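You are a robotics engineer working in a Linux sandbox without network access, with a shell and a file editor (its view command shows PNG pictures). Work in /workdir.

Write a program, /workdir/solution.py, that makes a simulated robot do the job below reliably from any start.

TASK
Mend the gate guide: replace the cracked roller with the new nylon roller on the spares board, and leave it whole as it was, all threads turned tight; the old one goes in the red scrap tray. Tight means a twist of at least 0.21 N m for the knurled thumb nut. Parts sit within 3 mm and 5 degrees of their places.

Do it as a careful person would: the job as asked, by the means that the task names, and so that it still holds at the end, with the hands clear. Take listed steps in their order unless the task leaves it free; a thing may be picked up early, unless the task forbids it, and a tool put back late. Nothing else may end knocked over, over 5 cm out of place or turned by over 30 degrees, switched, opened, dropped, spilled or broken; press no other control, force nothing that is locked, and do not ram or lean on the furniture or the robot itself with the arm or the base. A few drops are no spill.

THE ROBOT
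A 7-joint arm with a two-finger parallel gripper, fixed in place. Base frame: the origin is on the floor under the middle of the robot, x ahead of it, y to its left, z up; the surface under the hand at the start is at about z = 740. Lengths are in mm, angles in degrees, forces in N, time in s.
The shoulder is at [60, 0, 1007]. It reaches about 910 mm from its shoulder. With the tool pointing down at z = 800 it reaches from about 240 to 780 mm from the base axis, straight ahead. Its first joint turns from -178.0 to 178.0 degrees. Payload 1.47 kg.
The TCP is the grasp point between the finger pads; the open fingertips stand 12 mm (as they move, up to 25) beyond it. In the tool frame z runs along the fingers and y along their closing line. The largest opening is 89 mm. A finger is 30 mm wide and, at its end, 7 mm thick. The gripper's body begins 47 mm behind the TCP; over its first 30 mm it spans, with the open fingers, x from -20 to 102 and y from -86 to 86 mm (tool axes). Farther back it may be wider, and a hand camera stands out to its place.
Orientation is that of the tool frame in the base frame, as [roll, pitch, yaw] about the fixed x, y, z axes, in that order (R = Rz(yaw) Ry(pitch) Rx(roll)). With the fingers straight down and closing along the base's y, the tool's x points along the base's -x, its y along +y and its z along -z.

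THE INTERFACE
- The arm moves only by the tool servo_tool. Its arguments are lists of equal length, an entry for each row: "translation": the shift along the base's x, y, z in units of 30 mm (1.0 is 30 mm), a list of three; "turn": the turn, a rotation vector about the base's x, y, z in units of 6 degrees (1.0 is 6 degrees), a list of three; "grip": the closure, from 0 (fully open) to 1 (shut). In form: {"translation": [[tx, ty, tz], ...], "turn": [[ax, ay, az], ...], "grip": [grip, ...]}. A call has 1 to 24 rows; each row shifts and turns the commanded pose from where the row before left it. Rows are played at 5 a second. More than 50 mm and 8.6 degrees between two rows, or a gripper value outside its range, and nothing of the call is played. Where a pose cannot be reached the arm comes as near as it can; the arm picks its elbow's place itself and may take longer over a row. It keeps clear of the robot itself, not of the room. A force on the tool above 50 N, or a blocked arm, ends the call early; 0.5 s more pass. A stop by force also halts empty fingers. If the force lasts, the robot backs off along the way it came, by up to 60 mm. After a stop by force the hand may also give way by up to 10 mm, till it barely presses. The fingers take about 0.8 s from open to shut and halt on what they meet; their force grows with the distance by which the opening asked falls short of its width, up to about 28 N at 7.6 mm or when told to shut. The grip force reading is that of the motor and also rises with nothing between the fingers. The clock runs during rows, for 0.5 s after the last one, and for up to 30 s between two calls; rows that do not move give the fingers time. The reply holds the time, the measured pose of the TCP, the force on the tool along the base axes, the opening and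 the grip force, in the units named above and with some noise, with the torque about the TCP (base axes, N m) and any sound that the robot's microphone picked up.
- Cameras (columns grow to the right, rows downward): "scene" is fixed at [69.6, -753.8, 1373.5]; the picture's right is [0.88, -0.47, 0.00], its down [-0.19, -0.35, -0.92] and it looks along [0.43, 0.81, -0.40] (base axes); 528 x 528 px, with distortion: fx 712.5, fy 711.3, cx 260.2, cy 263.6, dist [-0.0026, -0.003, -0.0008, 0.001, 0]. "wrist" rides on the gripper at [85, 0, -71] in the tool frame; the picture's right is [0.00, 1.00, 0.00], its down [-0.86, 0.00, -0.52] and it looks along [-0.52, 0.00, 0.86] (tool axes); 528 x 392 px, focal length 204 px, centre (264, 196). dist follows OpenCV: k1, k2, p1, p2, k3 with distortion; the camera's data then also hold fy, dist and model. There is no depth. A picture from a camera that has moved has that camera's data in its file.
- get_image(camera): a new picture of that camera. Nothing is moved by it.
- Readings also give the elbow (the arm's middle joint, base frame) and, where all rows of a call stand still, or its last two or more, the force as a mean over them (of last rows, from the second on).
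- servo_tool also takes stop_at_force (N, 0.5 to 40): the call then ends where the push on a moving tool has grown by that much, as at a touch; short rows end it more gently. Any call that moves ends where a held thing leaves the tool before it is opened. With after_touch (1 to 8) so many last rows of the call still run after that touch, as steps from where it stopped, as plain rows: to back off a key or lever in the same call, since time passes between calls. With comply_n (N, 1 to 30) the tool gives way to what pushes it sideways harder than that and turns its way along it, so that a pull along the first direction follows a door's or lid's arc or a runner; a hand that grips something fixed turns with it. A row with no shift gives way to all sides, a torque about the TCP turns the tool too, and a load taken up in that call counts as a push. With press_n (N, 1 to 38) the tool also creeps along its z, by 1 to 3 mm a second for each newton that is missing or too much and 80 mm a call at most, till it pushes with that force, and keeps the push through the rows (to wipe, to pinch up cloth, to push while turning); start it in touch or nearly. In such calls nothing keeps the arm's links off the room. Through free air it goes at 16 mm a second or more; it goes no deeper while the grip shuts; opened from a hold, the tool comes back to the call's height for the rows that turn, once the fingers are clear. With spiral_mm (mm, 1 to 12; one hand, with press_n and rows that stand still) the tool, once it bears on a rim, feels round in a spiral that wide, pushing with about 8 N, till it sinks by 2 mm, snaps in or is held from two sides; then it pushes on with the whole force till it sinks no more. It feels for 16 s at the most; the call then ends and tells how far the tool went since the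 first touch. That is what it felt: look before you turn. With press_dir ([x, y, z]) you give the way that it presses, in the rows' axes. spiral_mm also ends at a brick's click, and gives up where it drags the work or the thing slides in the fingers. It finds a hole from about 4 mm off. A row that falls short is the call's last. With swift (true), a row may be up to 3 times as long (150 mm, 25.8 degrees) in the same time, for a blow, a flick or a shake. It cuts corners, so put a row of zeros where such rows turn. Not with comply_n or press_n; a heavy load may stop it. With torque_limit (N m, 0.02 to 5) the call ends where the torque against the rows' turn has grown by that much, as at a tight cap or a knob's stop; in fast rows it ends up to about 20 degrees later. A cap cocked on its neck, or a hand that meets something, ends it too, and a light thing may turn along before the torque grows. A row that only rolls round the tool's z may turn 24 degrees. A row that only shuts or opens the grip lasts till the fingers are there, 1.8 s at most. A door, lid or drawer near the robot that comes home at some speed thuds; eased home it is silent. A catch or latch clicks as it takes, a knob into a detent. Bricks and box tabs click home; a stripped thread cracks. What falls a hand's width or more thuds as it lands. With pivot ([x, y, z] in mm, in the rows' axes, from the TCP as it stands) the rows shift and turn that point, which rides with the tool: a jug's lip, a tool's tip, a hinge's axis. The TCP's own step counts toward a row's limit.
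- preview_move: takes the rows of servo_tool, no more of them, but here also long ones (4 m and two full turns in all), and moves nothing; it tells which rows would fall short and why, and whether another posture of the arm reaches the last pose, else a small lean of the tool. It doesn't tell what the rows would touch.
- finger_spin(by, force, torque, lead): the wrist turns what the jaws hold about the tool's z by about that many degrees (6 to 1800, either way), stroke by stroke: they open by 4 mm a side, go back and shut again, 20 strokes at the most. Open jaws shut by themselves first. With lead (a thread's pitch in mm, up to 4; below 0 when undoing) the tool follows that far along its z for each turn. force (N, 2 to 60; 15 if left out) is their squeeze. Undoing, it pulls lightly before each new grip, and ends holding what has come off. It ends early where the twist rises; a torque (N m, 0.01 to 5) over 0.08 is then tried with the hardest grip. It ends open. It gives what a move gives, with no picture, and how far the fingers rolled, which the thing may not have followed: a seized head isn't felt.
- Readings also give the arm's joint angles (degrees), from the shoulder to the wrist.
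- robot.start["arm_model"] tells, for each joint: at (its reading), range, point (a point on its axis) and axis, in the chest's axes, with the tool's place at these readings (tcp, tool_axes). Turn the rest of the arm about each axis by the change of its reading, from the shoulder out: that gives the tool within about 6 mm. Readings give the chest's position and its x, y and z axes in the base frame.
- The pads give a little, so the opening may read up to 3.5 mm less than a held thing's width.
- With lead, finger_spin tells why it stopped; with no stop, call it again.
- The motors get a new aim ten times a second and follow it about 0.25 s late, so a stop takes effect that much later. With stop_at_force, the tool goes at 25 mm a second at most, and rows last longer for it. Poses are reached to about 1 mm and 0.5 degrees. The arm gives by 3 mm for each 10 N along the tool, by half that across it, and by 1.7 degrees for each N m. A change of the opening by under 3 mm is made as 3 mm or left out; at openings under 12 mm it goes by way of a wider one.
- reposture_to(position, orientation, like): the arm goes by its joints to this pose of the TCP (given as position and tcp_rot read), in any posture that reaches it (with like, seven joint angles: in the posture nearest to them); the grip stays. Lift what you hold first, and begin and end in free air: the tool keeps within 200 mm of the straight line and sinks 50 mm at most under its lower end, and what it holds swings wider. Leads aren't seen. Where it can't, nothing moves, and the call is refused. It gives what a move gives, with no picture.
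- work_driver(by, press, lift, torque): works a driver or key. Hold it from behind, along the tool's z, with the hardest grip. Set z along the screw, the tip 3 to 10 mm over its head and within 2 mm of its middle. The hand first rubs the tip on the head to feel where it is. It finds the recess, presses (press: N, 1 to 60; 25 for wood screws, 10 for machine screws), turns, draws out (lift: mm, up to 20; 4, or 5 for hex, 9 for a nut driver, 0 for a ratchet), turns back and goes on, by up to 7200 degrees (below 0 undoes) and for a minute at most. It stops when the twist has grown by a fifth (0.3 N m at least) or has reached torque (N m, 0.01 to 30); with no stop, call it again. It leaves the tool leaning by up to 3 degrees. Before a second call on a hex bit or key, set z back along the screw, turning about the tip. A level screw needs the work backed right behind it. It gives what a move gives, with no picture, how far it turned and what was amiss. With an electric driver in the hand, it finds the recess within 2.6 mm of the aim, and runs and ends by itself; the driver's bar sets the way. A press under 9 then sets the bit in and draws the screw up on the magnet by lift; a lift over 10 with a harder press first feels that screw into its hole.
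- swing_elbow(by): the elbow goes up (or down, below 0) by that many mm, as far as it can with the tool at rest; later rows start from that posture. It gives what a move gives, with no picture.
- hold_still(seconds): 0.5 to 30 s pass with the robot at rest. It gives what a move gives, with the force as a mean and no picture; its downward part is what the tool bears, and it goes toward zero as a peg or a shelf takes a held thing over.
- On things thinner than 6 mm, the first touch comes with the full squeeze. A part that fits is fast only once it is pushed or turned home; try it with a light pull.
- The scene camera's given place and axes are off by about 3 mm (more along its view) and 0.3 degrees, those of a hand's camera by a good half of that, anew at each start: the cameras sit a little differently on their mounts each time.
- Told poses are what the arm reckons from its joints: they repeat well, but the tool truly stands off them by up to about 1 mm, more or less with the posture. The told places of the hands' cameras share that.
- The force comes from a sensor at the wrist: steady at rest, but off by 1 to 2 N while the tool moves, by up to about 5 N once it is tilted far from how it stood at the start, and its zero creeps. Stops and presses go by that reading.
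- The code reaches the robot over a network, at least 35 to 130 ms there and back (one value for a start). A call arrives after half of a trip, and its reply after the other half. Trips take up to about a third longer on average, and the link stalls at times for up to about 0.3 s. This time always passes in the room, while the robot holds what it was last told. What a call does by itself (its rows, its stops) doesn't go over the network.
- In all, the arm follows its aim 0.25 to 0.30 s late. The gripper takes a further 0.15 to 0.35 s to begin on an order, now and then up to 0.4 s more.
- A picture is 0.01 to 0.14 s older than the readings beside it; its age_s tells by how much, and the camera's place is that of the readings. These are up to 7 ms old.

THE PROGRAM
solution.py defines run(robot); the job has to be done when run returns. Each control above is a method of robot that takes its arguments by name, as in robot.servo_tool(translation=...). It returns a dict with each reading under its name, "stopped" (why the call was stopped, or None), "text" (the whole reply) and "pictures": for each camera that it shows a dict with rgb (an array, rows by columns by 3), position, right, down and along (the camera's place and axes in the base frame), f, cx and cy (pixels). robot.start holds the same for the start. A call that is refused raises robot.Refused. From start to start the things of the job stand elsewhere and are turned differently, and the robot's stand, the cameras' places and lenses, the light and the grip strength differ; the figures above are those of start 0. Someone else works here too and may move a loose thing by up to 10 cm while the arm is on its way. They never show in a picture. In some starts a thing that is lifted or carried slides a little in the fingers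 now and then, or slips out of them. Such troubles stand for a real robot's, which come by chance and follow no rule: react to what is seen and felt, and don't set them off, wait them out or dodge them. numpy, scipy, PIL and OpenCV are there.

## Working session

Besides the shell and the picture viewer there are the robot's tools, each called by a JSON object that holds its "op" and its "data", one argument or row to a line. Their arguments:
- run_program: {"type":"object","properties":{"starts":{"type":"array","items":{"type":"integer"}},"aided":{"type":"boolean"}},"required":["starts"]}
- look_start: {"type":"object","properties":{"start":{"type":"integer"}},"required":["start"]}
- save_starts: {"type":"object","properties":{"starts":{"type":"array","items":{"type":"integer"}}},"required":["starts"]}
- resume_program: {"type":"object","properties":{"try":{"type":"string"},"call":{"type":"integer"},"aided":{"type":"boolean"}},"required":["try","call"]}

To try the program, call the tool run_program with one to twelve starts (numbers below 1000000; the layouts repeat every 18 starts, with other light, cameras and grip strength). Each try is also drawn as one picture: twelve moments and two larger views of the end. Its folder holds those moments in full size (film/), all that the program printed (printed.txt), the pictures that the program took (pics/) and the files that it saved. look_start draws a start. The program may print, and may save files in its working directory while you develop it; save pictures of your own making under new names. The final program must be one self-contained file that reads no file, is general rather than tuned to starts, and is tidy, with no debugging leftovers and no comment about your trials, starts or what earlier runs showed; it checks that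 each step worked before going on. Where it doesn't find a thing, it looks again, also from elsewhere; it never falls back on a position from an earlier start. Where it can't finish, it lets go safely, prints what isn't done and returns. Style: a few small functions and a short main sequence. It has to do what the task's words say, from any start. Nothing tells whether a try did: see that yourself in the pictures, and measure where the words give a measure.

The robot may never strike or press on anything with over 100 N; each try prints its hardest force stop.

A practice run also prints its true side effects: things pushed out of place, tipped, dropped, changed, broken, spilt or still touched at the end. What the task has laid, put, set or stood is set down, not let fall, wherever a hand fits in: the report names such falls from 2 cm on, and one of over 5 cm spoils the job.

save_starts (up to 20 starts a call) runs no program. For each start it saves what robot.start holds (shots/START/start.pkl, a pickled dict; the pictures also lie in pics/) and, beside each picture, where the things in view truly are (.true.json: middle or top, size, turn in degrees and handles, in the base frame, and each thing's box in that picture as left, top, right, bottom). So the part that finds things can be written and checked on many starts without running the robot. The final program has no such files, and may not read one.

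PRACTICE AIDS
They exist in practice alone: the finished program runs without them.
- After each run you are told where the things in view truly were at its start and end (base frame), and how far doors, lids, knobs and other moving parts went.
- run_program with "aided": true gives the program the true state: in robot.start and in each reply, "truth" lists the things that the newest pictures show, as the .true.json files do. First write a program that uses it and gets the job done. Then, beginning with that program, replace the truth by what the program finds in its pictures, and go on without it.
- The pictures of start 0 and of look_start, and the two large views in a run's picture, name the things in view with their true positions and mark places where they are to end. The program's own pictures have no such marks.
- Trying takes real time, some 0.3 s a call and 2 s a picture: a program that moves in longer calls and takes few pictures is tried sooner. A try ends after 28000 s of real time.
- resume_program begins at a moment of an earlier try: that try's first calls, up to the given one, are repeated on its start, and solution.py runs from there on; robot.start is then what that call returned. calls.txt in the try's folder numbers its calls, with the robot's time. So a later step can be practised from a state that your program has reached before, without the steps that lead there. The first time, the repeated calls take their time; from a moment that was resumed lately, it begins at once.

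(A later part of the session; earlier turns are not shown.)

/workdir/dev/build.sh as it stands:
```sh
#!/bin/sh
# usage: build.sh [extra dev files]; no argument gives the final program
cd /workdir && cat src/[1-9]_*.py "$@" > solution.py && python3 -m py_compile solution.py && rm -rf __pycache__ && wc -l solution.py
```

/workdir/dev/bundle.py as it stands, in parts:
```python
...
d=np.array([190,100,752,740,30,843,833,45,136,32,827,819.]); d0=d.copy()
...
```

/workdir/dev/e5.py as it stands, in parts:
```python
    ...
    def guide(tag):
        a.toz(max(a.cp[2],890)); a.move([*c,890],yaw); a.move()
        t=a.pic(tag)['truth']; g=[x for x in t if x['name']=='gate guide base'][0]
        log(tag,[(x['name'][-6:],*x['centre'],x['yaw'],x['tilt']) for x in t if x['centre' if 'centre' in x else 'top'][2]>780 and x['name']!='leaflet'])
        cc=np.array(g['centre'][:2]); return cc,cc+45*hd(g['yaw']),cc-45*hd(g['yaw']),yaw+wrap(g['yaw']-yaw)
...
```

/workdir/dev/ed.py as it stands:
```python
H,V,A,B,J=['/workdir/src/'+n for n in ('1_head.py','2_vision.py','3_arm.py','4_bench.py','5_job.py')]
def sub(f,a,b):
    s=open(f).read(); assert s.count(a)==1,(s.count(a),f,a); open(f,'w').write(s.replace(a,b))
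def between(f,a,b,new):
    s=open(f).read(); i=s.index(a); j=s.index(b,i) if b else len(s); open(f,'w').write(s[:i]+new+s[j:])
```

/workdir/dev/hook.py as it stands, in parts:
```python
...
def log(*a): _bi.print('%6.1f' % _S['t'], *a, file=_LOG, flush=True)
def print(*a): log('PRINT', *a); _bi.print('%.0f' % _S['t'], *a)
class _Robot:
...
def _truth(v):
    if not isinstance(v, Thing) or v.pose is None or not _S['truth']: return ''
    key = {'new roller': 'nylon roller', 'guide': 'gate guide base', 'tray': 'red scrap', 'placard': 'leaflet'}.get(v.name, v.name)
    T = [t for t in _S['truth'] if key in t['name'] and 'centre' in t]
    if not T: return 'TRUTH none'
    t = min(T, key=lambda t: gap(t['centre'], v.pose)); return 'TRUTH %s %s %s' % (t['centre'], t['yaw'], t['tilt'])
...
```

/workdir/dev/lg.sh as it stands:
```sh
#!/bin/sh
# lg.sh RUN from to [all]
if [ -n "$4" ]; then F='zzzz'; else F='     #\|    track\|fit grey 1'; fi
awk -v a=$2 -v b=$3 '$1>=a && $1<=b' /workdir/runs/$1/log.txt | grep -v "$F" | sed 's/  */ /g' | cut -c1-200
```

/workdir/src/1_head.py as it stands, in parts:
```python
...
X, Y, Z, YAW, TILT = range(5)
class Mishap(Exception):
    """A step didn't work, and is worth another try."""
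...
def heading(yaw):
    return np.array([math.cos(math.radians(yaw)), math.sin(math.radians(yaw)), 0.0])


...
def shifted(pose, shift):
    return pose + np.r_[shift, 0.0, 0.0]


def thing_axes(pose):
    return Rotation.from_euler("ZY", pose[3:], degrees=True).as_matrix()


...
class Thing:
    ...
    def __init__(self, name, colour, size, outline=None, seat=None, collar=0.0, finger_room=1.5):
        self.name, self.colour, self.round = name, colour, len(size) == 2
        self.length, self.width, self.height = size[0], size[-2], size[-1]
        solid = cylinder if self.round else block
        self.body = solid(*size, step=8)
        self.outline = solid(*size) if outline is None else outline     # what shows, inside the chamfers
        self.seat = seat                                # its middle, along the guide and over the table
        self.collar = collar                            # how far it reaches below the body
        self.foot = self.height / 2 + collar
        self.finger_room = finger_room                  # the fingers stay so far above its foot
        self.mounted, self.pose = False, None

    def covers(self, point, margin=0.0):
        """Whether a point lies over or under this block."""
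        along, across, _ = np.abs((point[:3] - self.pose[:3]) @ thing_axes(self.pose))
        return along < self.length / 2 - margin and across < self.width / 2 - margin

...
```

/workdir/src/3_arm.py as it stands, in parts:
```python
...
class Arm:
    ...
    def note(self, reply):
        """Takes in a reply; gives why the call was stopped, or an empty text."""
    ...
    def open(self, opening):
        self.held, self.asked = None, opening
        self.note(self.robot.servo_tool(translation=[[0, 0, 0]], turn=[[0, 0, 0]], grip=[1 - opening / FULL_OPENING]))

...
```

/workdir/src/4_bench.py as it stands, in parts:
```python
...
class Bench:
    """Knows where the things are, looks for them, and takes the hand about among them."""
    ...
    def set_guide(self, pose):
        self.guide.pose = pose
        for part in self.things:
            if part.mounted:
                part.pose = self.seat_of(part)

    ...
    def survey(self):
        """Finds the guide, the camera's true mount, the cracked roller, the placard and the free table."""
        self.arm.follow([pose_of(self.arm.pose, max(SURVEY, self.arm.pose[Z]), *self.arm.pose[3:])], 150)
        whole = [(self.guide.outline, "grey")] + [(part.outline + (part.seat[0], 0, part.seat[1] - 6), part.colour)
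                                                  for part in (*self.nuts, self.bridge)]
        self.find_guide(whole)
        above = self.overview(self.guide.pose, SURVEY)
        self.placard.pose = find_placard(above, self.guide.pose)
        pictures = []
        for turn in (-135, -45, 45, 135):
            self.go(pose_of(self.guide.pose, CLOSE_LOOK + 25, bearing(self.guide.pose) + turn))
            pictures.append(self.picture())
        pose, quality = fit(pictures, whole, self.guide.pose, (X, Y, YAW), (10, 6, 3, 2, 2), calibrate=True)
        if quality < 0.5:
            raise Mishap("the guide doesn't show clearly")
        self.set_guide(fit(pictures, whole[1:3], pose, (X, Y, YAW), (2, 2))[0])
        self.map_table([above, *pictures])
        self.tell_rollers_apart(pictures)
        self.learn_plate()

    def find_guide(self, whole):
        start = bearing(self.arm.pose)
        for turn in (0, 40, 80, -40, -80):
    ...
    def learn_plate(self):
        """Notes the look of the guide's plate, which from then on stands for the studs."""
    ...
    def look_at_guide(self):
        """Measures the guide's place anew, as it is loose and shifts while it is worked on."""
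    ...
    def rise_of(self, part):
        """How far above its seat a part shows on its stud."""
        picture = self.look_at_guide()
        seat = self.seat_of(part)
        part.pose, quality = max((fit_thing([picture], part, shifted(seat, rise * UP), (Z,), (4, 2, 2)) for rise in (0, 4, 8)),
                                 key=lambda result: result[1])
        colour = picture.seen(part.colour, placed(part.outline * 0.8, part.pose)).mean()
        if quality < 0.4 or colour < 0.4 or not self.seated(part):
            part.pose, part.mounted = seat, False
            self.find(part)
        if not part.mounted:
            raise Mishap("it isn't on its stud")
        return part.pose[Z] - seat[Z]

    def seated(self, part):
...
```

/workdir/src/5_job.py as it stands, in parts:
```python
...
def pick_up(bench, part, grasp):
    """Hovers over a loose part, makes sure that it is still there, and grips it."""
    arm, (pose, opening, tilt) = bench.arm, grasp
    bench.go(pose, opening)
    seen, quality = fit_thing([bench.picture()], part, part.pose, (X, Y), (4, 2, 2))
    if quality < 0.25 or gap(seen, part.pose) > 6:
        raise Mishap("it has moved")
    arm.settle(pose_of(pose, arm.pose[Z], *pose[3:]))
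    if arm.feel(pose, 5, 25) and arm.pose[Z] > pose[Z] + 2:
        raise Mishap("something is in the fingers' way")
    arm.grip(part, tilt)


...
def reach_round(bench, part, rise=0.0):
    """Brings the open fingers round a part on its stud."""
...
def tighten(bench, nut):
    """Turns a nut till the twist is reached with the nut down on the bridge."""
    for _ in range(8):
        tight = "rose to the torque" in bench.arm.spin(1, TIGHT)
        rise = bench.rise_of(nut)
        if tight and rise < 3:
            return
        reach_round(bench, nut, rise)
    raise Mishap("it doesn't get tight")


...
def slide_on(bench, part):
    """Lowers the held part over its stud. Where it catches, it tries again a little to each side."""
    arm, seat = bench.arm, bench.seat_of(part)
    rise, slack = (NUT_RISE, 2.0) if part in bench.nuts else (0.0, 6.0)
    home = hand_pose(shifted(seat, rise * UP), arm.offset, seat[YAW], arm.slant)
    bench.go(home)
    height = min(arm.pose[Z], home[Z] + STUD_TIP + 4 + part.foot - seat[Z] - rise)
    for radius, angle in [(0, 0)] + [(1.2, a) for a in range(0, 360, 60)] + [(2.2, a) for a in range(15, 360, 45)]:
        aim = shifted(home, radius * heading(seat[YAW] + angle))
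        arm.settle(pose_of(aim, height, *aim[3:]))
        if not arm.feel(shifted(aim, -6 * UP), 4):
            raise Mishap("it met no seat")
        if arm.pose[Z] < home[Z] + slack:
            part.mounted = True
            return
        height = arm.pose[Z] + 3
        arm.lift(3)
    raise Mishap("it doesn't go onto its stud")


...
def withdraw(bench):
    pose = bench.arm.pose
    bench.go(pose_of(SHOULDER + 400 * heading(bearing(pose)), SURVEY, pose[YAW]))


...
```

View /tmp/o.png

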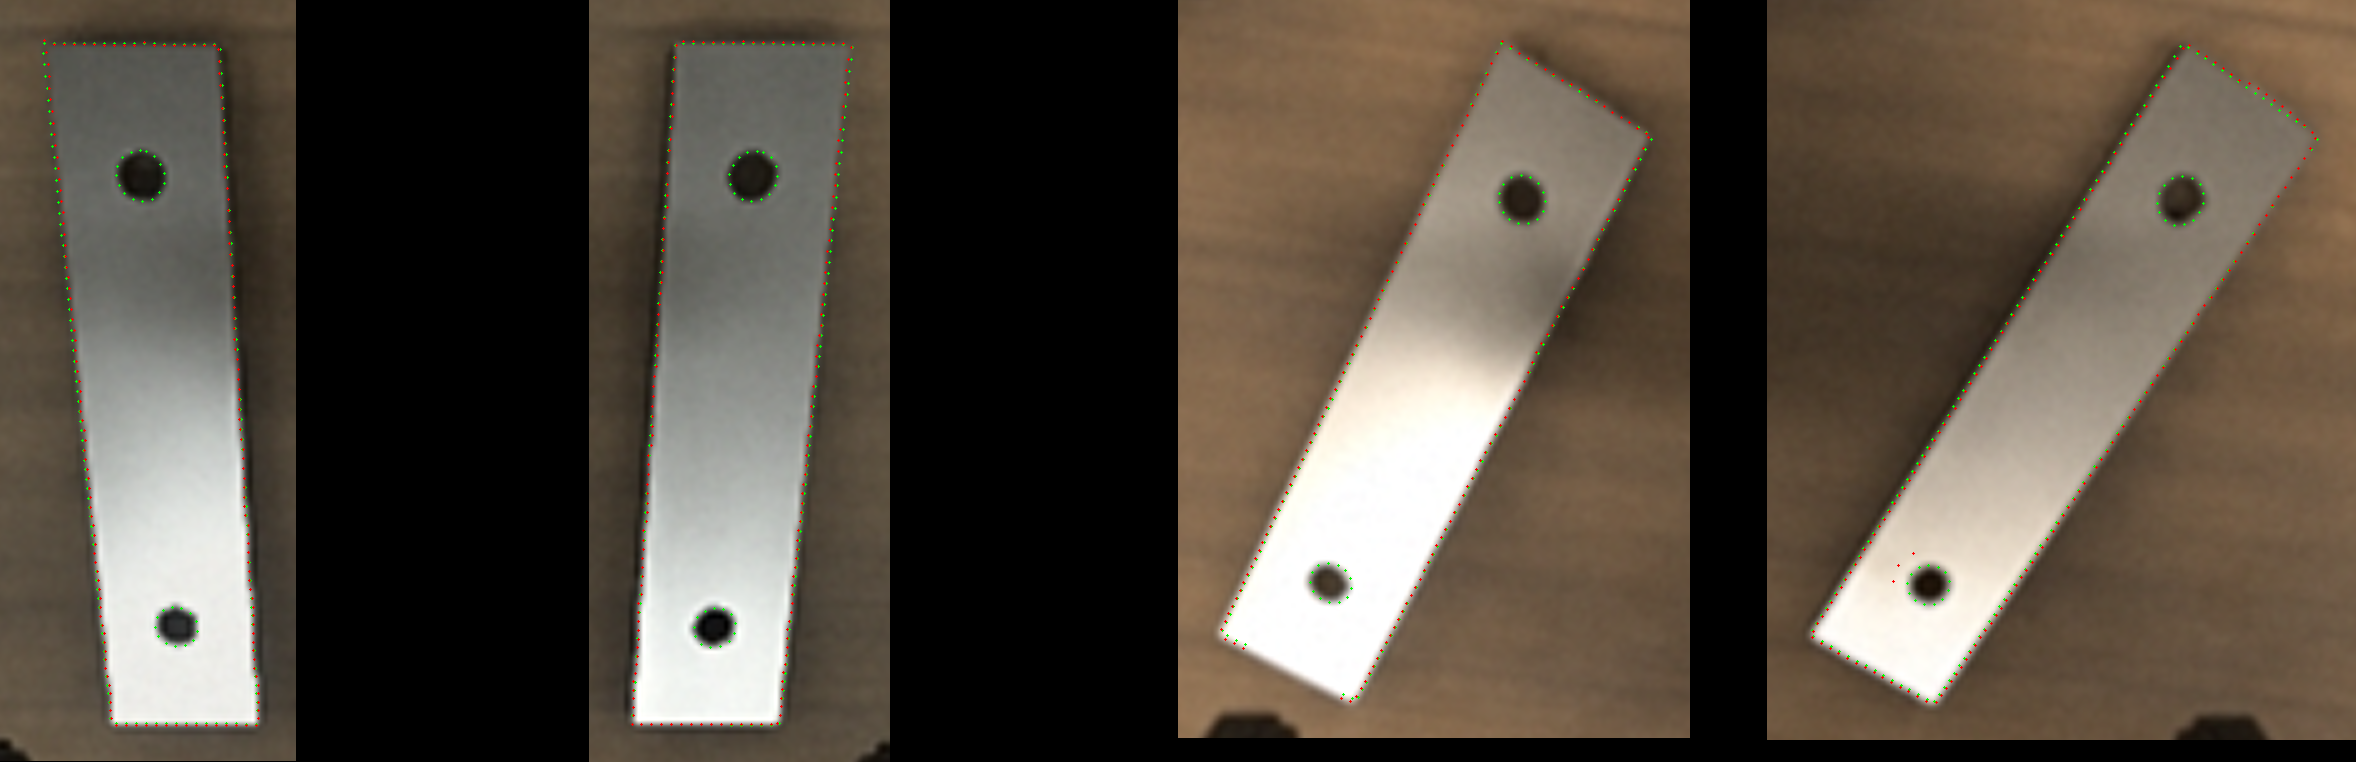

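```bash
cd /workdir && cat > dev/hov.py <<'E'
import sys,re,numpy as np
np.set_printoptions(precision=1,suppress=True)
V=lambda s:np.array([float(v) for v in s.split()])
for run in sys.argv[1:]:
    T=open(run+'/log.txt').read().split('\n')
    for i,l in enumerate(T):
        if 'calib' in l or re.search(r'fit grey 4 .*q [\d.]+ \[',l): print(run[-11:],'mount',l.split('q ')[1])
        if '< plan_grasp' in l: g=V(re.search(r'= \(\[(.*?)\]',l).group(1)); name=l.split()[3][:6]
        if '      hyp' in l: pass
        if 'pick_up call' in l:
            m=re.search(r'by \[(.*?)\] q (\S+)',T[i+1]); d=V(m.group(1)); c,s=np.cos(np.radians(g[3])),np.sin(np.radians(g[3]))
            print('   ',name,'lean',g[4],np.array([[c,s],[-s,c]])@d[:2],m.group(2),end=';')
    print()
E
python3 dev/hov.py runs/012_*; for r in 1 5 10 12; do grep -B40 '< find bridge' runs/012_start$r/log.txt | grep hyp | tail -1; done
```

```text
/012_start1 mount 0.65 [-2.45  1.15 -0.91 -0.01 -0.    0.11]
    new lean 42.0 [0.1 0. ] 0.89;    new lean 0.0 [-0.  -0.4] 0.85;    spacer lean 0.0 [-0.5 -0.1] 0.77;    bridge lean 0.0 [ 1.  -0.3] 0.87;    bridge lean 0.0 [ 0.8 -0.2] 0.89;    thumb lean 0.0 [-1.   0.1] 0.59;    thumb lean 0.0 [-0.7  0. ] 0.67;
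012_start10 mount 0.66 [-0.28 -1.43 -2.53 -0.06  0.11  0.07]
    thumb lean 0.0 [ 0.6 -0.1] 0.87;    new lean 7.0 [-0.2  0.3] 0.71;    new lean 0.0 [ 0.3 -0.2] 0.78;    spacer lean 0.0 [-0.5 -0.1] 0.88;    bridge lean 0.0 [-0.1 -0.2] 0.94;    thumb lean 0.0 [0.1 0.3] 0.87;    thumb lean 0.0 [-0.5  0.4] 0.88;
012_start12 mount 0.63 [-0.05  2.16 -2.07 -0.21  0.15  0.09]
    new lean 0.0 [ 0.2 -0.4] 0.89;    spacer lean 0.0 [-0.7 -0.2] 0.87;    bridge lean 0.0 [ 1.1 -0.2] 0.89;    thumb lean 0.0 [-0.9  0.3] 0.82;    thumb lean 0.0 [-0.8  0.2] 0.82;
/012_start5 mount 0.63 [ 1.32  0.09  2.02 -0.03  0.06  0.03]
    new lean 0.0 [0.  0.4] 0.91;    spacer lean 0.0 [-0.8 -0.2] 0.64;    bridge lean 0.0 [ 0.8 -0. ] 0.86;    thumb lean 0.0 [-0.2 -0. ] 0.63;    thumb lean 0.0 [-0.7 -0.2] 0.64;
 806.2       hyp [445.33  66.3  745.19   9.04   0.  ] q 0.94
 726.6       hyp [  60.08 -358.65  743.7   -90.1     0.  ] q 0.96
 766.4       hyp [393.75 316.8  744.66  43.63   0.  ] q 0.97
 720.1       hyp [ 108.43 -350.32  745.11 -112.61    0.  ] q 0.98
```

```bash
cd /workdir && dev/lg.sh 012_start10 505 518 all | grep '#\|PRINT' | cut -c1-190 | tail -5; dev/lg.sh 012_start1 794 798 all | grep '#\|PRINT' | tail -3;  grep -B4 "don't hold" runs/008_start0/log.txt | sed 's/  */ /g' | cut -c1-190; python3 - <<'E'
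exec(open('/workdir/dev/ed.py').read())
sub(J,'''        raise Mishap("it has moved")
''','''        raise Mishap("it has moved")
    if not part.round:                                  # its end lies right under the camera, so this is the best measure
        pose, part.pose = pose + seen - part.pose, seen
''')
sub(J,'''    for radius, angle in [(0, 0)] + [(1.2, a) for a in range(0, 360, 60)] + [(2.2, a) for a in range(15, 360, 45)]:
        aim = shifted(home, radius * heading(seat[YAW] + angle))
''','''    for radius, angle in [(0, 0), *itertools.product((1.1, 2.2), (180, 0, 130, 310, 230, 50, 90, 270))]:
        aim = shifted(home, radius * heading(seat[YAW] + angle))
''')
sub(J,'if tight and rise < 3:','if tight and rise < 2:')
sub(H,'''        self.mounted, self.pose = False, None
''','''        self.mounted, self.pose = False, None
        self.mirage = 0.0                               # how far above its seat it shows when it is on it
''')
sub(B,'return part.pose[Z] - seat[Z]\n','return part.pose[Z] - seat[Z] - part.mirage\n')
sub(B,'''        self.learn_plate()
''','''        self.learn_plate()
        for nut in self.nuts:
            nut.mirage += self.rise_of(nut)
''')
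E
cat > dev/drop.py <<'E'


# ======== development: injected drops ========
import random as _rd
_servo0 = _Robot.__getattr__
def _getattr(s, name):
    call = _servo0(s, name)
    if name != 'servo_tool': return call
    def servo(**kw):
        b = _S['bench']; part = b.arm.held if b else None
        if 'rng' not in _S: _S['rng'] = _rd.Random(int(s.start['pictures']['wrist']['rgb'].sum()) + SEED); _S['drops'] = {}; _S['part'] = None
        rng = _S['rng']
        if part is not _S['part']:
            _S['part'] = part
            if part is not None:
                key = (id(part), b.new.mounted or not b.old.mounted and b.tray.covers(b.old.pose))
                _S['rows'] = rng.uniform(1, 28) if rng.random() < PDROP.get(part.name, PDROP['all']) and not _S['drops'].get(key) else 1e9
                if _S['rows'] < 1e9: _S['drops'][key] = 1
        n = len(kw['grip'])
        if part is None or kw['grip'][0] < 1: return call(**kw)
        if _S['rows'] >= n: _S['rows'] -= n; return call(**kw)
        k = int(_S['rows']); _S['rows'] = 1e9; m = min(n, k + 3)
        g = 1 - (part.width + 8) / 89
        kw2 = dict(kw, translation=kw['translation'][:m], turn=kw['turn'][:m], grip=[1.0] * k + [g] * (m - k))
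        call(**kw2); z = dict(translation=[[0, 0, 0]], turn=[[0, 0, 0]])
        rep = call(grip=[g], **z); log('PRINT', 'DROP', part.name, 'at', (np.array(rep['position']) - b.guide.pose[:3]) @ thing_axes(b.guide.pose) + (0, 0, 746))
        return call(grip=[1.0], **z)
    return servo
_Robot.__getattr__ = _getattr
E
cat > dev/tight.py <<'E'


# ======== development: tightness check ========
_run2 = run
def run(robot):
    _run2(robot); b = _S['bench']; r = b.arm.robot
    for nut in b.nuts:
        if not nut.mounted: continue
        b.look_at_guide(); log('PRINT before', _truth(nut)); reach_round(b, nut); b.arm.open(0); m0 = r.hold_still(seconds=1)['moment'][2]
        for i in range(12):
            rep = r.servo_tool(translation=[[0, 0, 0]] * 3, turn=[[0, 0, -0.4 / 6], [0, 0, 0], [0, 0, 0]], grip=[1] * 3); b.arm.note(rep)
            log('PRINT twist', rep['tcp_rot'][2], round(rep['moment'][2] - m0, 2))
            if abs(rep['moment'][2] - m0) > 0.25: break
        b.arm.open(48); b.look_at_guide(); log('PRINT after', _truth(nut))
    withdraw(b)
E
echo "SEED=1; PDROP={'all':0.5,'bridge':0.6}" > dev/cfg.py; dev/build.sh dev/hook.py dev/cfg.py dev/drop.py dev/tight.py
```

```text
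 508.9 #114 servo_ 1 9 [546.3, 257.1, 872.6] [-179.8, -0.5, -146.1] F [0.0, 0.2, 0.0] Mz 0.0 w 29.2 j [43, -22, -171] 
 511.3 #116 servo_ 2 9 [546.6, 256.4, 880.9] [179.7, -0.6, -146.1] F [0.2, 0.1, -0.2] Mz 0.0 w 29.2 j [44, -21, -172] 
 515.9 #117 servo_ 20 [456.6, 156.8, 794.7] [-179.9, -0.5, 84.0] F [0.0, 0.2, 0.0] Mz 0.0 w 29.2 j [24, -7, -58] 
 517.2 #118 servo_ 11 2.5 [456.5, 157.2, 783.7] [-179.8, -0.5, 84.1] F [0.0, 0.2, 0.6] Mz 0.0 w 0.0 j [23, -8, -57] stopped in row 4: the held thing left the tool; the commanded pose is now 
 517.2 PRINT take off the thumb nut: the fingers don't hold it
 795.4 #286 servo_ 1 [446.3, 65.1, 766.4] [-179.6, -0.1, 9.6] F [0.1, 0.6, 0.2] Mz -0.01 w 32.0 j [-1, 1, -1] 
 797.3 #287 servo_ 5 9 [446.5, 65.0, 789.2] [179.7, 0.0, 9.6] F [0.1, 0.8, -0.1] Mz 0.0 w 0.0 j [-1, 0, 0] stopped in row 5: the held thing left the tool; the commanded pose is now the measured one
 797.3 PRINT put on the bridge: the fingers don't hold it
 779.7 < pick_up spacer[482.32 295.89 746.43 0. 0. ] = None TRUTH [482.0, 297.0, 746.0] -61.0 0 cpu 0.2
 779.7 > slide_on spacer[482.32 295.89 746.43 0. 0. ]
 781.1 #291 servo_ 3 [482.6, 295.8, 788.3] [179.9, 0.2, -59.9] F [0.5, -0.4, -0.1] Mz 0.02 w 24.0 j [-6, 4, 92] 
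 783.0 #292 servo_ 15 [535.7, 265.2, 842.9] [-179.8, -0.2, -59.9] F [0.6, -0.3, 0.0] Mz 0.02 w 0.0 j [-8, 4, 86] stopped in row 7: the held thing left the tool; the commanded pose is now the
 783.0 PRINT put on the spacer: the fingers don't hold it
1121 solution.py
```

{"op": "run_program", "data": {
  "starts": [2,9,15,3],
  "aided": true
}}

```text
start 2: the program ran to its end; ended at 1524 s after 675 calls; force stops 0; side effects: guide nut0 on the floor; picture: runs/013_start2/film.png
truly, at the start (base frame, mm): gate guide base middle [506.0, 410.0, 789.0], turned -87.0 degrees; nylon roller middle [503.0, 455.0, 786.0], turned -87.0 degrees; roller spacer middle [503.0, 455.0, 812.0], turned -87.0 degrees; nylon roller middle [611.0, 574.0, 760.0], turned -171.0 degrees; roller spacer middle [508.0, 365.0, 812.0], turned -87.0 degrees; guide bridge middle [506.0, 410.0, 823.0], turned -87.0 degrees; knurled thumb nut middle [503.0, 455.0, 835.0], turned -87.0 degrees; knurled thumb nut middle [508.0, 365.0, 835.0], turned -87.0 degrees; cracked roller middle [508.0, 365.0, 786.0], turned -87.0 degrees; guide scrap top [592.0, 160.0, 744.0], turned -78.0 degrees; red scrap tray middle [592.0, 160.0, 757.0], turned -78.0 degrees
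truly, at the end (base frame, mm): gate guide base middle [505.0, 410.0, 789.0], turned -86.0 degrees; nylon roller middle [502.0, 455.0, 786.0], turned -86.0 degrees; roller spacer middle [502.0, 455.0, 812.0], turned -86.0 degrees; nylon roller middle [508.0, 364.0, 786.0], turned -165.0 degrees; roller spacer middle [508.0, 365.0, 812.0], turned -97.0 degrees; guide bridge middle [505.0, 410.0, 823.0], turned -86.0 degrees; knurled thumb nut middle [426.0, 249.0, 748.0], turned -46.0 degrees; cracked roller middle [592.0, 161.0, 764.0], turned -89.0 degrees; guide scrap top [592.0, 160.0, 744.0], turned -78.0 degrees; red scrap tray middle [592.0, 160.0, 757.0], turned -78.0 degrees
618 take off the thumb nut: the fingers don't hold it
671 take off the bridge: the fingers don't hold it
720 take off the spacer: the fingers don't hold it
778 put the cracked roller in the scrap tray: the fingers don't hold it
857 put on the new roller: the fingers don't hold it
1015 put on the bridge: the fingers don't hold it
1092 put on the thumb nut: the fingers don't hold it
1198 put on the thumb nut: it isn't to be seen
1304 put on the thumb nut: it isn't to be seen
1411 put on the thumb nut: it isn't to be seen
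1518 put on the thumb nut: it isn't to be seen
1523 Not done: put on the thumb nut; put on the thumb nut

start 9: the program ran to its end; ended at 892 s after 258 calls; force stops 0; side effects: none; picture: runs/013_start9/film.png
truly, at the start (base frame, mm): gate guide base middle [584.0, 320.0, 789.0], turned -95.0 degrees; nylon roller middle [588.0, 365.0, 786.0], turned -95.0 degrees; roller spacer middle [588.0, 365.0, 812.0], turned -95.0 degrees; nylon roller middle [590.0, 668.0, 775.0], turned 22.0 degrees; roller spacer middle [580.0, 275.0, 812.0], turned -95.0 degrees; guide bridge middle [584.0, 320.0, 823.0], turned -95.0 degrees; knurled thumb nut middle [588.0, 365.0, 835.0], turned -95.0 degrees; knurled thumb nut middle [580.0, 275.0, 835.0], turned -95.0 degrees; cracked roller middle [580.0, 275.0, 786.0], turned -95.0 degrees; guide scrap top [659.0, 87.0, 744.0], turned -100.0 degrees
truly, at the end (base frame, mm): gate guide base middle [585.0, 320.0, 789.0], turned -95.0 degrees; nylon roller middle [588.0, 364.0, 786.0], turned -95.0 degrees; roller spacer middle [588.0, 364.0, 812.0], turned -95.0 degrees; nylon roller middle [590.0, 668.0, 775.0], turned 22.0 degrees; roller spacer middle [581.0, 275.0, 812.0], turned -95.0 degrees; guide bridge middle [585.0, 320.0, 823.0], turned -95.0 degrees; knurled thumb nut middle [456.0, 257.0, 748.0], turned -9.0 degrees; knurled thumb nut middle [488.0, 175.0, 748.0], turned -79.0 degrees; cracked roller middle [581.0, 275.0, 786.0], turned -95.0 degrees; red scrap tray middle [659.0, 87.0, 757.0], turned -100.0 degrees
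727 take off the bridge: the fingers don't hold it
861 take off the bridge: there is no room to take hold of it
868 take off the bridge: there is no room to take hold of it
877 take off the bridge: there is no room to take hold of it
885 take off the bridge: there is no room to take hold of it
891 Not done: take off the bridge; take off the spacer; put the cracked roller in the scrap tray; put on the new roller; put on the spacer; put on the bridge; put on the thumb nut; put on the thumb nut

start 15: the program ran to its end; ended at 982 s after 454 calls; force stops 0; side effects: none; picture: runs/013_start15/film.png
truly, at the start (base frame, mm): gate guide base middle [658.0, 283.0, 789.0], turned -97.0 degrees; nylon roller middle [664.0, 328.0, 786.0], turned -97.0 degrees; nylon roller middle [726.0, 565.0, 775.0], turned -35.0 degrees; guide bridge middle [658.0, 283.0, 823.0], turned -97.0 degrees; knurled thumb nut middle [664.0, 328.0, 835.0], turned -97.0 degrees; knurled thumb nut middle [652.0, 239.0, 835.0], turned -97.0 degrees; cracked roller middle [652.0, 239.0, 786.0], turned -97.0 degrees; guide scrap top [664.0, -30.0, 744.0], turned -77.0 degrees; red scrap tray middle [664.0, -30.0, 757.0], turned -77.0 degrees
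truly, at the end (base frame, mm): gate guide base middle [658.0, 283.0, 789.0], turned -97.0 degrees; nylon roller middle [664.0, 328.0, 786.0], turned -97.0 degrees; nylon roller middle [726.0, 565.0, 775.0], turned -35.0 degrees; guide bridge middle [658.0, 283.0, 823.0], turned -97.0 degrees; knurled thumb nut middle [473.0, -61.0, 755.0], turned -97.0 degrees; knurled thumb nut middle [653.0, 238.0, 835.0], turned -102.0 degrees; cracked roller middle [652.0, 238.0, 786.0], turned -97.0 degrees; guide scrap top [664.0, -30.0, 744.0], turned -77.0 degrees; red scrap tray middle [664.0, -30.0, 757.0], turned -77.0 degrees
317 take off the thumb nut: the fingers don't hold it
476 take off the thumb nut: it isn't to be seen
636 take off the thumb nut: it isn't to be seen
780 take off the thumb nut: it isn't to be seen
927 take off the thumb nut: it isn't to be seen
931 Not done: take off the thumb nut; take off the thumb nut; take off the bridge; take off the spacer; put the cracked roller in the scrap tray; put on the new roller; put on the spacer; put on the bridge; put on the thumb nut; put on the thumb nut

start 3: the program ran to its end; ended at 1204 s after 469 calls; force stops 0; side effects: none; picture: runs/013_start3/film.png
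truly, at the start (base frame, mm): gate guide base middle [548.0, 259.0, 789.0], turned -109.0 degrees; nylon roller middle [562.0, 302.0, 786.0], turned -109.0 degrees; roller spacer middle [562.0, 302.0, 812.0], turned -109.0 degrees; nylon roller middle [540.0, 460.0, 775.0], turned 0.0 degrees; roller spacer middle [533.0, 217.0, 812.0], turned -109.0 degrees; guide bridge middle [548.0, 259.0, 823.0], turned -109.0 degrees; knurled thumb nut middle [562.0, 302.0, 835.0], turned -109.0 degrees; knurled thumb nut middle [533.0, 217.0, 835.0], turned -109.0 degrees; cracked roller middle [533.0, 217.0, 786.0], turned -109.0 degrees; guide scrap top [623.0, -27.0, 744.0], turned -63.0 degrees; red scrap tray middle [623.0, -27.0, 757.0], turned -63.0 degrees
truly, at the end (base frame, mm): gate guide base middle [546.0, 259.0, 789.0], turned -109.0 degrees; nylon roller middle [561.0, 302.0, 786.0], turned -109.0 degrees; roller spacer middle [561.0, 302.0, 812.0], turned -109.0 degrees; nylon roller middle [532.0, 217.0, 786.0], turned 0.0 degrees; roller spacer middle [532.0, 217.0, 812.0], turned -168.0 degrees; guide bridge middle [547.0, 260.0, 823.0], turned -109.0 degrees; knurled thumb nut middle [403.0, 210.0, 748.0], turned 17.0 degrees; knurled thumb nut middle [435.0, 132.0, 748.0], turned 25.0 degrees; cracked roller middle [623.0, -26.0, 764.0], turned -108.0 degrees; guide scrap top [623.0, -27.0, 744.0], turned -63.0 degrees; red scrap tray middle [623.0, -27.0, 757.0], turned -63.0 degrees
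669 take off the thumb nut: the fingers don't hold it
720 take off the bridge: the fingers don't hold it
948 put on the bridge: the fingers don't hold it
1174 put on the bridge: there is no room to take hold of it
1182 put on the bridge: there is no room to take hold of it
1190 put on the bridge: there is no room to take hold of it
1198 put on the bridge: there is no room to take hold of it
1203 Not done: put on the bridge; put on the thumb nut; put on the thumb nut
```

```bash
cd /workdir; python3 dev/rep.py runs/013_*; dev/lg.sh 013_start9 720 745 | grep -v hyp; grep -h '< find bridge' runs/013_start9/log.txt runs/013_start3/log.txt | sed 's/  */ /g'
```

```text
013_start15 like>=0.94 (-0.8) (0.21) (0.18) -840 (2.58) -840 (5.60) -830H !315.5  DROP thumb nut at [ -1.67  51.34 869.5 ]! !316.9  take off the thumb nut: the fingers don't hold it! !476.1  take off the thumb nut: it isn't to be seen! !635.8  take off the thumb nut: it isn't to be seen! !779.9  take off the thumb nut: it isn't to be seen! !926.8  take off the thumb nut: it isn't to be seen! !931.1  Not done: take off the thumb nut; take off the thumb nut; take off the bri! !938.3  before TRUTH [652.0, 238.0, 835.0] -97.0 0! !950.6  twist 82.2 0.04! !951.8  twist 81.7 0.04! !953.0  twist 81.3 0.05! !954.3  twist 80.9 0.04! !955.5  twist 80.5 0.04! !956.7  twist 80.1 0.04! !957.9  twist 79.7 0.05! !959.2  twist 79.3 0.04! !960.4  twist 78.9 0.06! !961.6  twist 78.5 0.05! !962.8  twist 78.1 0.05! !964.0  twist 77.7 0.05! REPOST !978.2  after TRUTH [653.0, 238.0, 835.0] -102.0 0!
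013_start2 like>=0.84 (-1.2) (0.03) (0.14) -850 (2.57) -850 (6.07) -519<it turns too hard, or the strokes slip, at about 0.43 N m> (7.65) -130H (-0.1) -850 (2.84) -850 (5.89) -850 (7.71) -130H !616.2  DROP thumb nut at [-147.72   84.89  794.5 ]! !617.7  take off the thumb nut: the fingers don't hold it! !669.7  DROP bridge at [ -0.44   0.11 861.2 ]! !671.2  take off the bridge: the fingers don't hold it! !718.4  DROP spacer at [-233.84   94.15  788.5 ]! !719.9  take off the spacer: the fingers don't hold it! !776.6  DROP cracked roller at [-45.14  -0.37 876.  ]! !778.0  put the cracked roller in the scrap tray: the fingers don't hold it! !855.5  DROP new roller at [ 158.87 -117.88  820.9 ]! !856.9  put on the new roller: the fingers don't hold it! new:1 (-0.4) REPOST spa:1 (0.29) !1014.9  put on the bridge: the fingers don't hold it! FIND1031.9[395, 400, 744, 111, 0]/[395.0, 401.0, 744.0, 180] bri:1 (0.27) !1090.7  DROP thumb nut at [ 45.16   0.32 876.2 ]! !1092.3  put on the thumb nut: the fingers don't hold it! !1197.8  put on the thumb nut: it isn't to be seen! !1303.9  put on the thumb nut: it isn't to be seen! !1411.0  put on the thumb nut: it isn't to be seen! !1518.5  put on the thumb nut: it isn't to be seen! !1523.0  Not done: put on the thumb nut; put on the thumb nut!
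013_start3 like>=0.87 (0.01) (0.92) (-0.2) -870 (2.71) -870 (5.95) -620 (7.90) -140H (0.16) -860 (3.19) -860 (5.82) -860 (7.56) -200<it turns too hard, or the strokes slip, at about 0.43 N m> (7.59) -500H !667.3  DROP thumb nut at [-139.36   53.56  794.5 ]! !668.7  take off the thumb nut: the fingers don't hold it! !718.6  DROP bridge at [-20.28 161.1  787.9 ]! !720.0  take off the bridge: the fingers don't hold it! new:2 (0.78) spa:1 (0.82) REPOST !946.9  DROP bridge at [ -1.67   0.87 874.4 ]! !948.3  put on the bridge: the fingers don't hold it! FIND1174.2[863, 49, 752, -1, 0]/[547.0, 260.0, 823.0, 0] !1174.2  put on the bridge: there is no room to take hold of it! FIND1182.1[864, 49, 752, -1, 0]/[547.0, 260.0, 823.0, 0] !1182.1  put on the bridge: there is no room to take hold of it! FIND1190.2[863, 49, 752, -1, 0]/[547.0, 260.0, 823.0, 0] !1190.2  put on the bridge: there is no room to take hold of it! FIND1197.9[864, 49, 752, -1, 0]/[547.0, 260.0, 823.0, 0] !1197.9  put on the bridge: there is no room to take hold of it! !1203.1  Not done: put on the bridge; put on the thumb nut; put on the thumb nut!
013_start9 like>=0.95 (-0.6) (0.98) (0.03) -850 (3.32) -850 (6.24) -574 (7.60) -130H (-0.3) -850 (2.50) -850 (5.56) -739 (7.14) -850 (6.99) -130H !727.0  take off the bridge: the fingers don't hold it! FIND860.8[873, 164, 751, 0, 0]/[585.0, 320.0, 823.0, 0] !860.8  take off the bridge: there is no room to take hold of it! FIND868.4[873, 164, 751, 0, 0]/[585.0, 320.0, 823.0, 0] !868.4  take off the bridge: there is no room to take hold of it! FIND876.7[873, 164, 751, 0, 0]/[585.0, 320.0, 823.0, 0] !876.7  take off the bridge: there is no room to take hold of it! FIND884.9[873, 165, 751, 0, 0]/[585.0, 320.0, 823.0, 0] !884.9  take off the bridge: there is no room to take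 hold of it! !891.0  Not done: take off the bridge; take off the spacer; put the cracked roller!
 724.8 < free_spot = [424.91 337.47 766.1 42.76 -0. ] cpu 0.6
 724.8 > set_down [424.91 337.47 766.1 42.76 -0. ]
 727.0 PRINT take off the bridge: the fingers don't hold it
 728.3 > lay_aside bridge[585.04 319.8 851.9 85.3 -0. ]
 728.3 > find bridge[585.04 319.8 851.9 85.3 -0. ]
 732.9 pic 23 examine call 164
 736.7 pic 24 examine call 167
 736.7 < patches bridge[585.04 319.8 851.9 85.3 -0. ] = () TRUTH [585.0, 320.0, 823.0] -95.0 0 cpu 0.2
 741.2 pic 25 overview call 171
 741.2 < patches bridge[585.04 319.8 851.9 85.3 -0. ] = ([993.15 -43.49 749. 36. 0. ] [961.15 16.51 749. 150. 0. ] [161.15 632.51 749. 126. 0. ] [1053.15 -11.49 749. 24. 0. ]) TRUTH [585.0, 320.0, 823
 860.8 < find bridge[872.96 164.39 750.99 -0.01 0. ] = None TRUTH [585.0, 320.0, 823.0] -95.0 0 cpu 15.4
 868.4 < find bridge[873.29 164.34 751.12 0.08 0. ] = None TRUTH [585.0, 320.0, 823.0] -95.0 0 cpu 1.1
 876.7 < find bridge[873.37 164.22 751.12 -0.02 0. ] = None TRUTH [585.0, 320.0, 823.0] -95.0 0 cpu 1.2
 884.9 < find bridge[873.37 164.56 751.12 -0.05 0. ] = None TRUTH [585.0, 320.0, 823.0] -95.0 0 cpu 1.2
 728.4 < find bridge[385.99 289.4 744. 11.47 0. ] = None TRUTH [387.0, 291.0, 744.0] -168.0 0 cpu 0.9
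 921.4 < find bridge[386.42 289.84 744. 11.46 0. ] = None TRUTH [387.0, 291.0, 744.0] -168.0 0 cpu 1.2
1174.2 < find bridge[862.97 49.26 751.91 -1.47 0. ] = None TRUTH [547.0, 260.0, 823.0] -109.0 0 cpu 31.3
1182.1 < find bridge[863.69 49.08 751.92 -1.49 0. ] = None TRUTH [547.0, 260.0, 823.0] -109.0 0 cpu 1.3
1190.2 < find bridge[863.49 49.27 751.86 -1.44 0. ] = None TRUTH [547.0, 260.0, 823.0] -109.0 0 cpu 1.3
1197.9 < find bridge[863.75 49.26 751.98 -1.47 0. ] = None TRUTH [547.0, 260.0, 823.0] -109.0 0 cpu 1.0
```

```bash
cd /workdir && tail -3 runs/012_start12/calls.txt | cut -c1-150; grep '    track' runs/012_start12/log.txt | tail -1; cat > dev/e8.py <<'E'
def run(robot):
    b=Bench(robot); b.set_guide(np.array(GUIDE)); arm=b.arm; f=open('e8.txt','w')
    def truth():
        r=robot.get_image(camera='scene'); return [(t['centre'],t['yaw']) for t in r['truth'] if 'nut' in t['name'] or 'base' in t['name']]
    for nut,sign in zip(b.nuts,(-1,1)):
        print('before',truth(),file=f); reach_round(b,nut); arm.open(0); m0=robot.hold_still(seconds=1)['moment'][2]; out=[]
        for i in range(30):
            rep=robot.servo_tool(translation=[[0,0,0]]*2,turn=[[0,0,sign*0.5/6],[0,0,0]],grip=[1]*2); arm.note(rep)
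            out.append((rep['tcp_rot'][2],round(rep['moment'][2]-m0,2)))
            if abs(out[-1][1])>0.33: break
        print(sign,out,file=f); arm.open(48); withdraw(b); print('after',truth(),file=f)
E
python3 - <<'E'
import re
l=[l for l in open('/workdir/runs/012_start12/log.txt') if '    track' in l][-1]
open('/workdir/dev/cfg2.py','w').write('GUIDE=%s\n'%[float(v) for v in re.search(r'\[(.*?)\]',l).group(1).split()])
E
dev/build.sh dev/cfg2.py dev/e8.py
```

```text
333 1183.8 s hold_still
334 1184.0 s get_image
335 1186.6 s servo_tool
1183.8     track [ 249.65 -462.21  746.      4.35    0.  ] like 0.95
1021 solution.py
```

{"op": "resume_program", "data": {
  "try": "runs/012_start12",
  "call": 335,
  "aided": true
}}

```text
start 12: the program crashed; ended at 1187 s after 0 calls; force stops 0; side effects: none; picture: runs/014_start12/film.png
truly, at the start (base frame, mm): gate guide base middle [251.0, -466.0, 789.0], turned -175.0 degrees; nylon roller middle [296.0, -462.0, 786.0], turned -175.0 degrees; roller spacer middle [296.0, -462.0, 812.0], turned -175.0 degrees; nylon roller middle [254.0, -590.0, 760.0], turned 144.0 degrees; roller spacer middle [206.0, -469.0, 812.0], turned -175.0 degrees; guide bridge middle [251.0, -466.0, 823.0], turned -175.0 degrees; knurled thumb nut middle [296.0, -462.0, 835.0], turned -175.0 degrees; knurled thumb nut middle [206.0, -469.0, 835.0], turned -175.0 degrees; cracked roller middle [206.0, -469.0, 786.0], turned -175.0 degrees; guide scrap top [-8.0, -557.0, 744.0], turned -172.0 degrees; red scrap tray middle [-8.0, -557.0, 757.0], turned -172.0 degrees; leaflet middle [260.0, -750.0, 873.0], turned 180.0 degrees
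truly, at the end (base frame, mm): gate guide base middle [250.0, -463.0, 789.0], turned -176.0 degrees; nylon roller middle [295.0, -460.0, 786.0], turned -176.0 degrees; roller spacer middle [295.0, -460.0, 812.0], turned -176.0 degrees; nylon roller middle [205.0, -467.0, 786.0], turned 144.0 degrees; roller spacer middle [205.0, -467.0, 812.0], turned -178.0 degrees; guide bridge middle [250.0, -464.0, 823.0], turned -176.0 degrees; knurled thumb nut middle [295.0, -460.0, 835.0], turned 1.0 degrees; knurled thumb nut middle [205.0, -467.0, 835.0], turned 104.0 degrees; cracked roller middle [-7.0, -556.0, 764.0], turned -175.0 degrees; guide scrap top [-8.0, -557.0, 744.0], turned -172.0 degrees; red scrap tray middle [-8.0, -557.0, 757.0], turned -172.0 degrees; leaflet middle [260.0, -750.0, 873.0], turned 180.0 degrees
Traceback (most recent call last):
  File "solution.py", line 1012, in run
    b=Bench(robot); b.set_guide(np.array(GUIDE)); arm=b.arm; f=open('e8.txt','w')
  File "solution.py", line 511, in __init__
    self.arm, self.camera = Arm(robot), Camera(robot.start)
                                        ~~~~~~^^^^^^^^^^^^^
  File "solution.py", line 187, in __init__
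    data = start["pictures"]["wrist"]
           ~~~~~~~~~~~~~~~~~^^^^^^^^^
KeyError: 'wrist'
```

```bash
cd /workdir; cat runs/014*/e8.txt
```

```text
cat: 'runs/014*/e8.txt': No such file or directory
```

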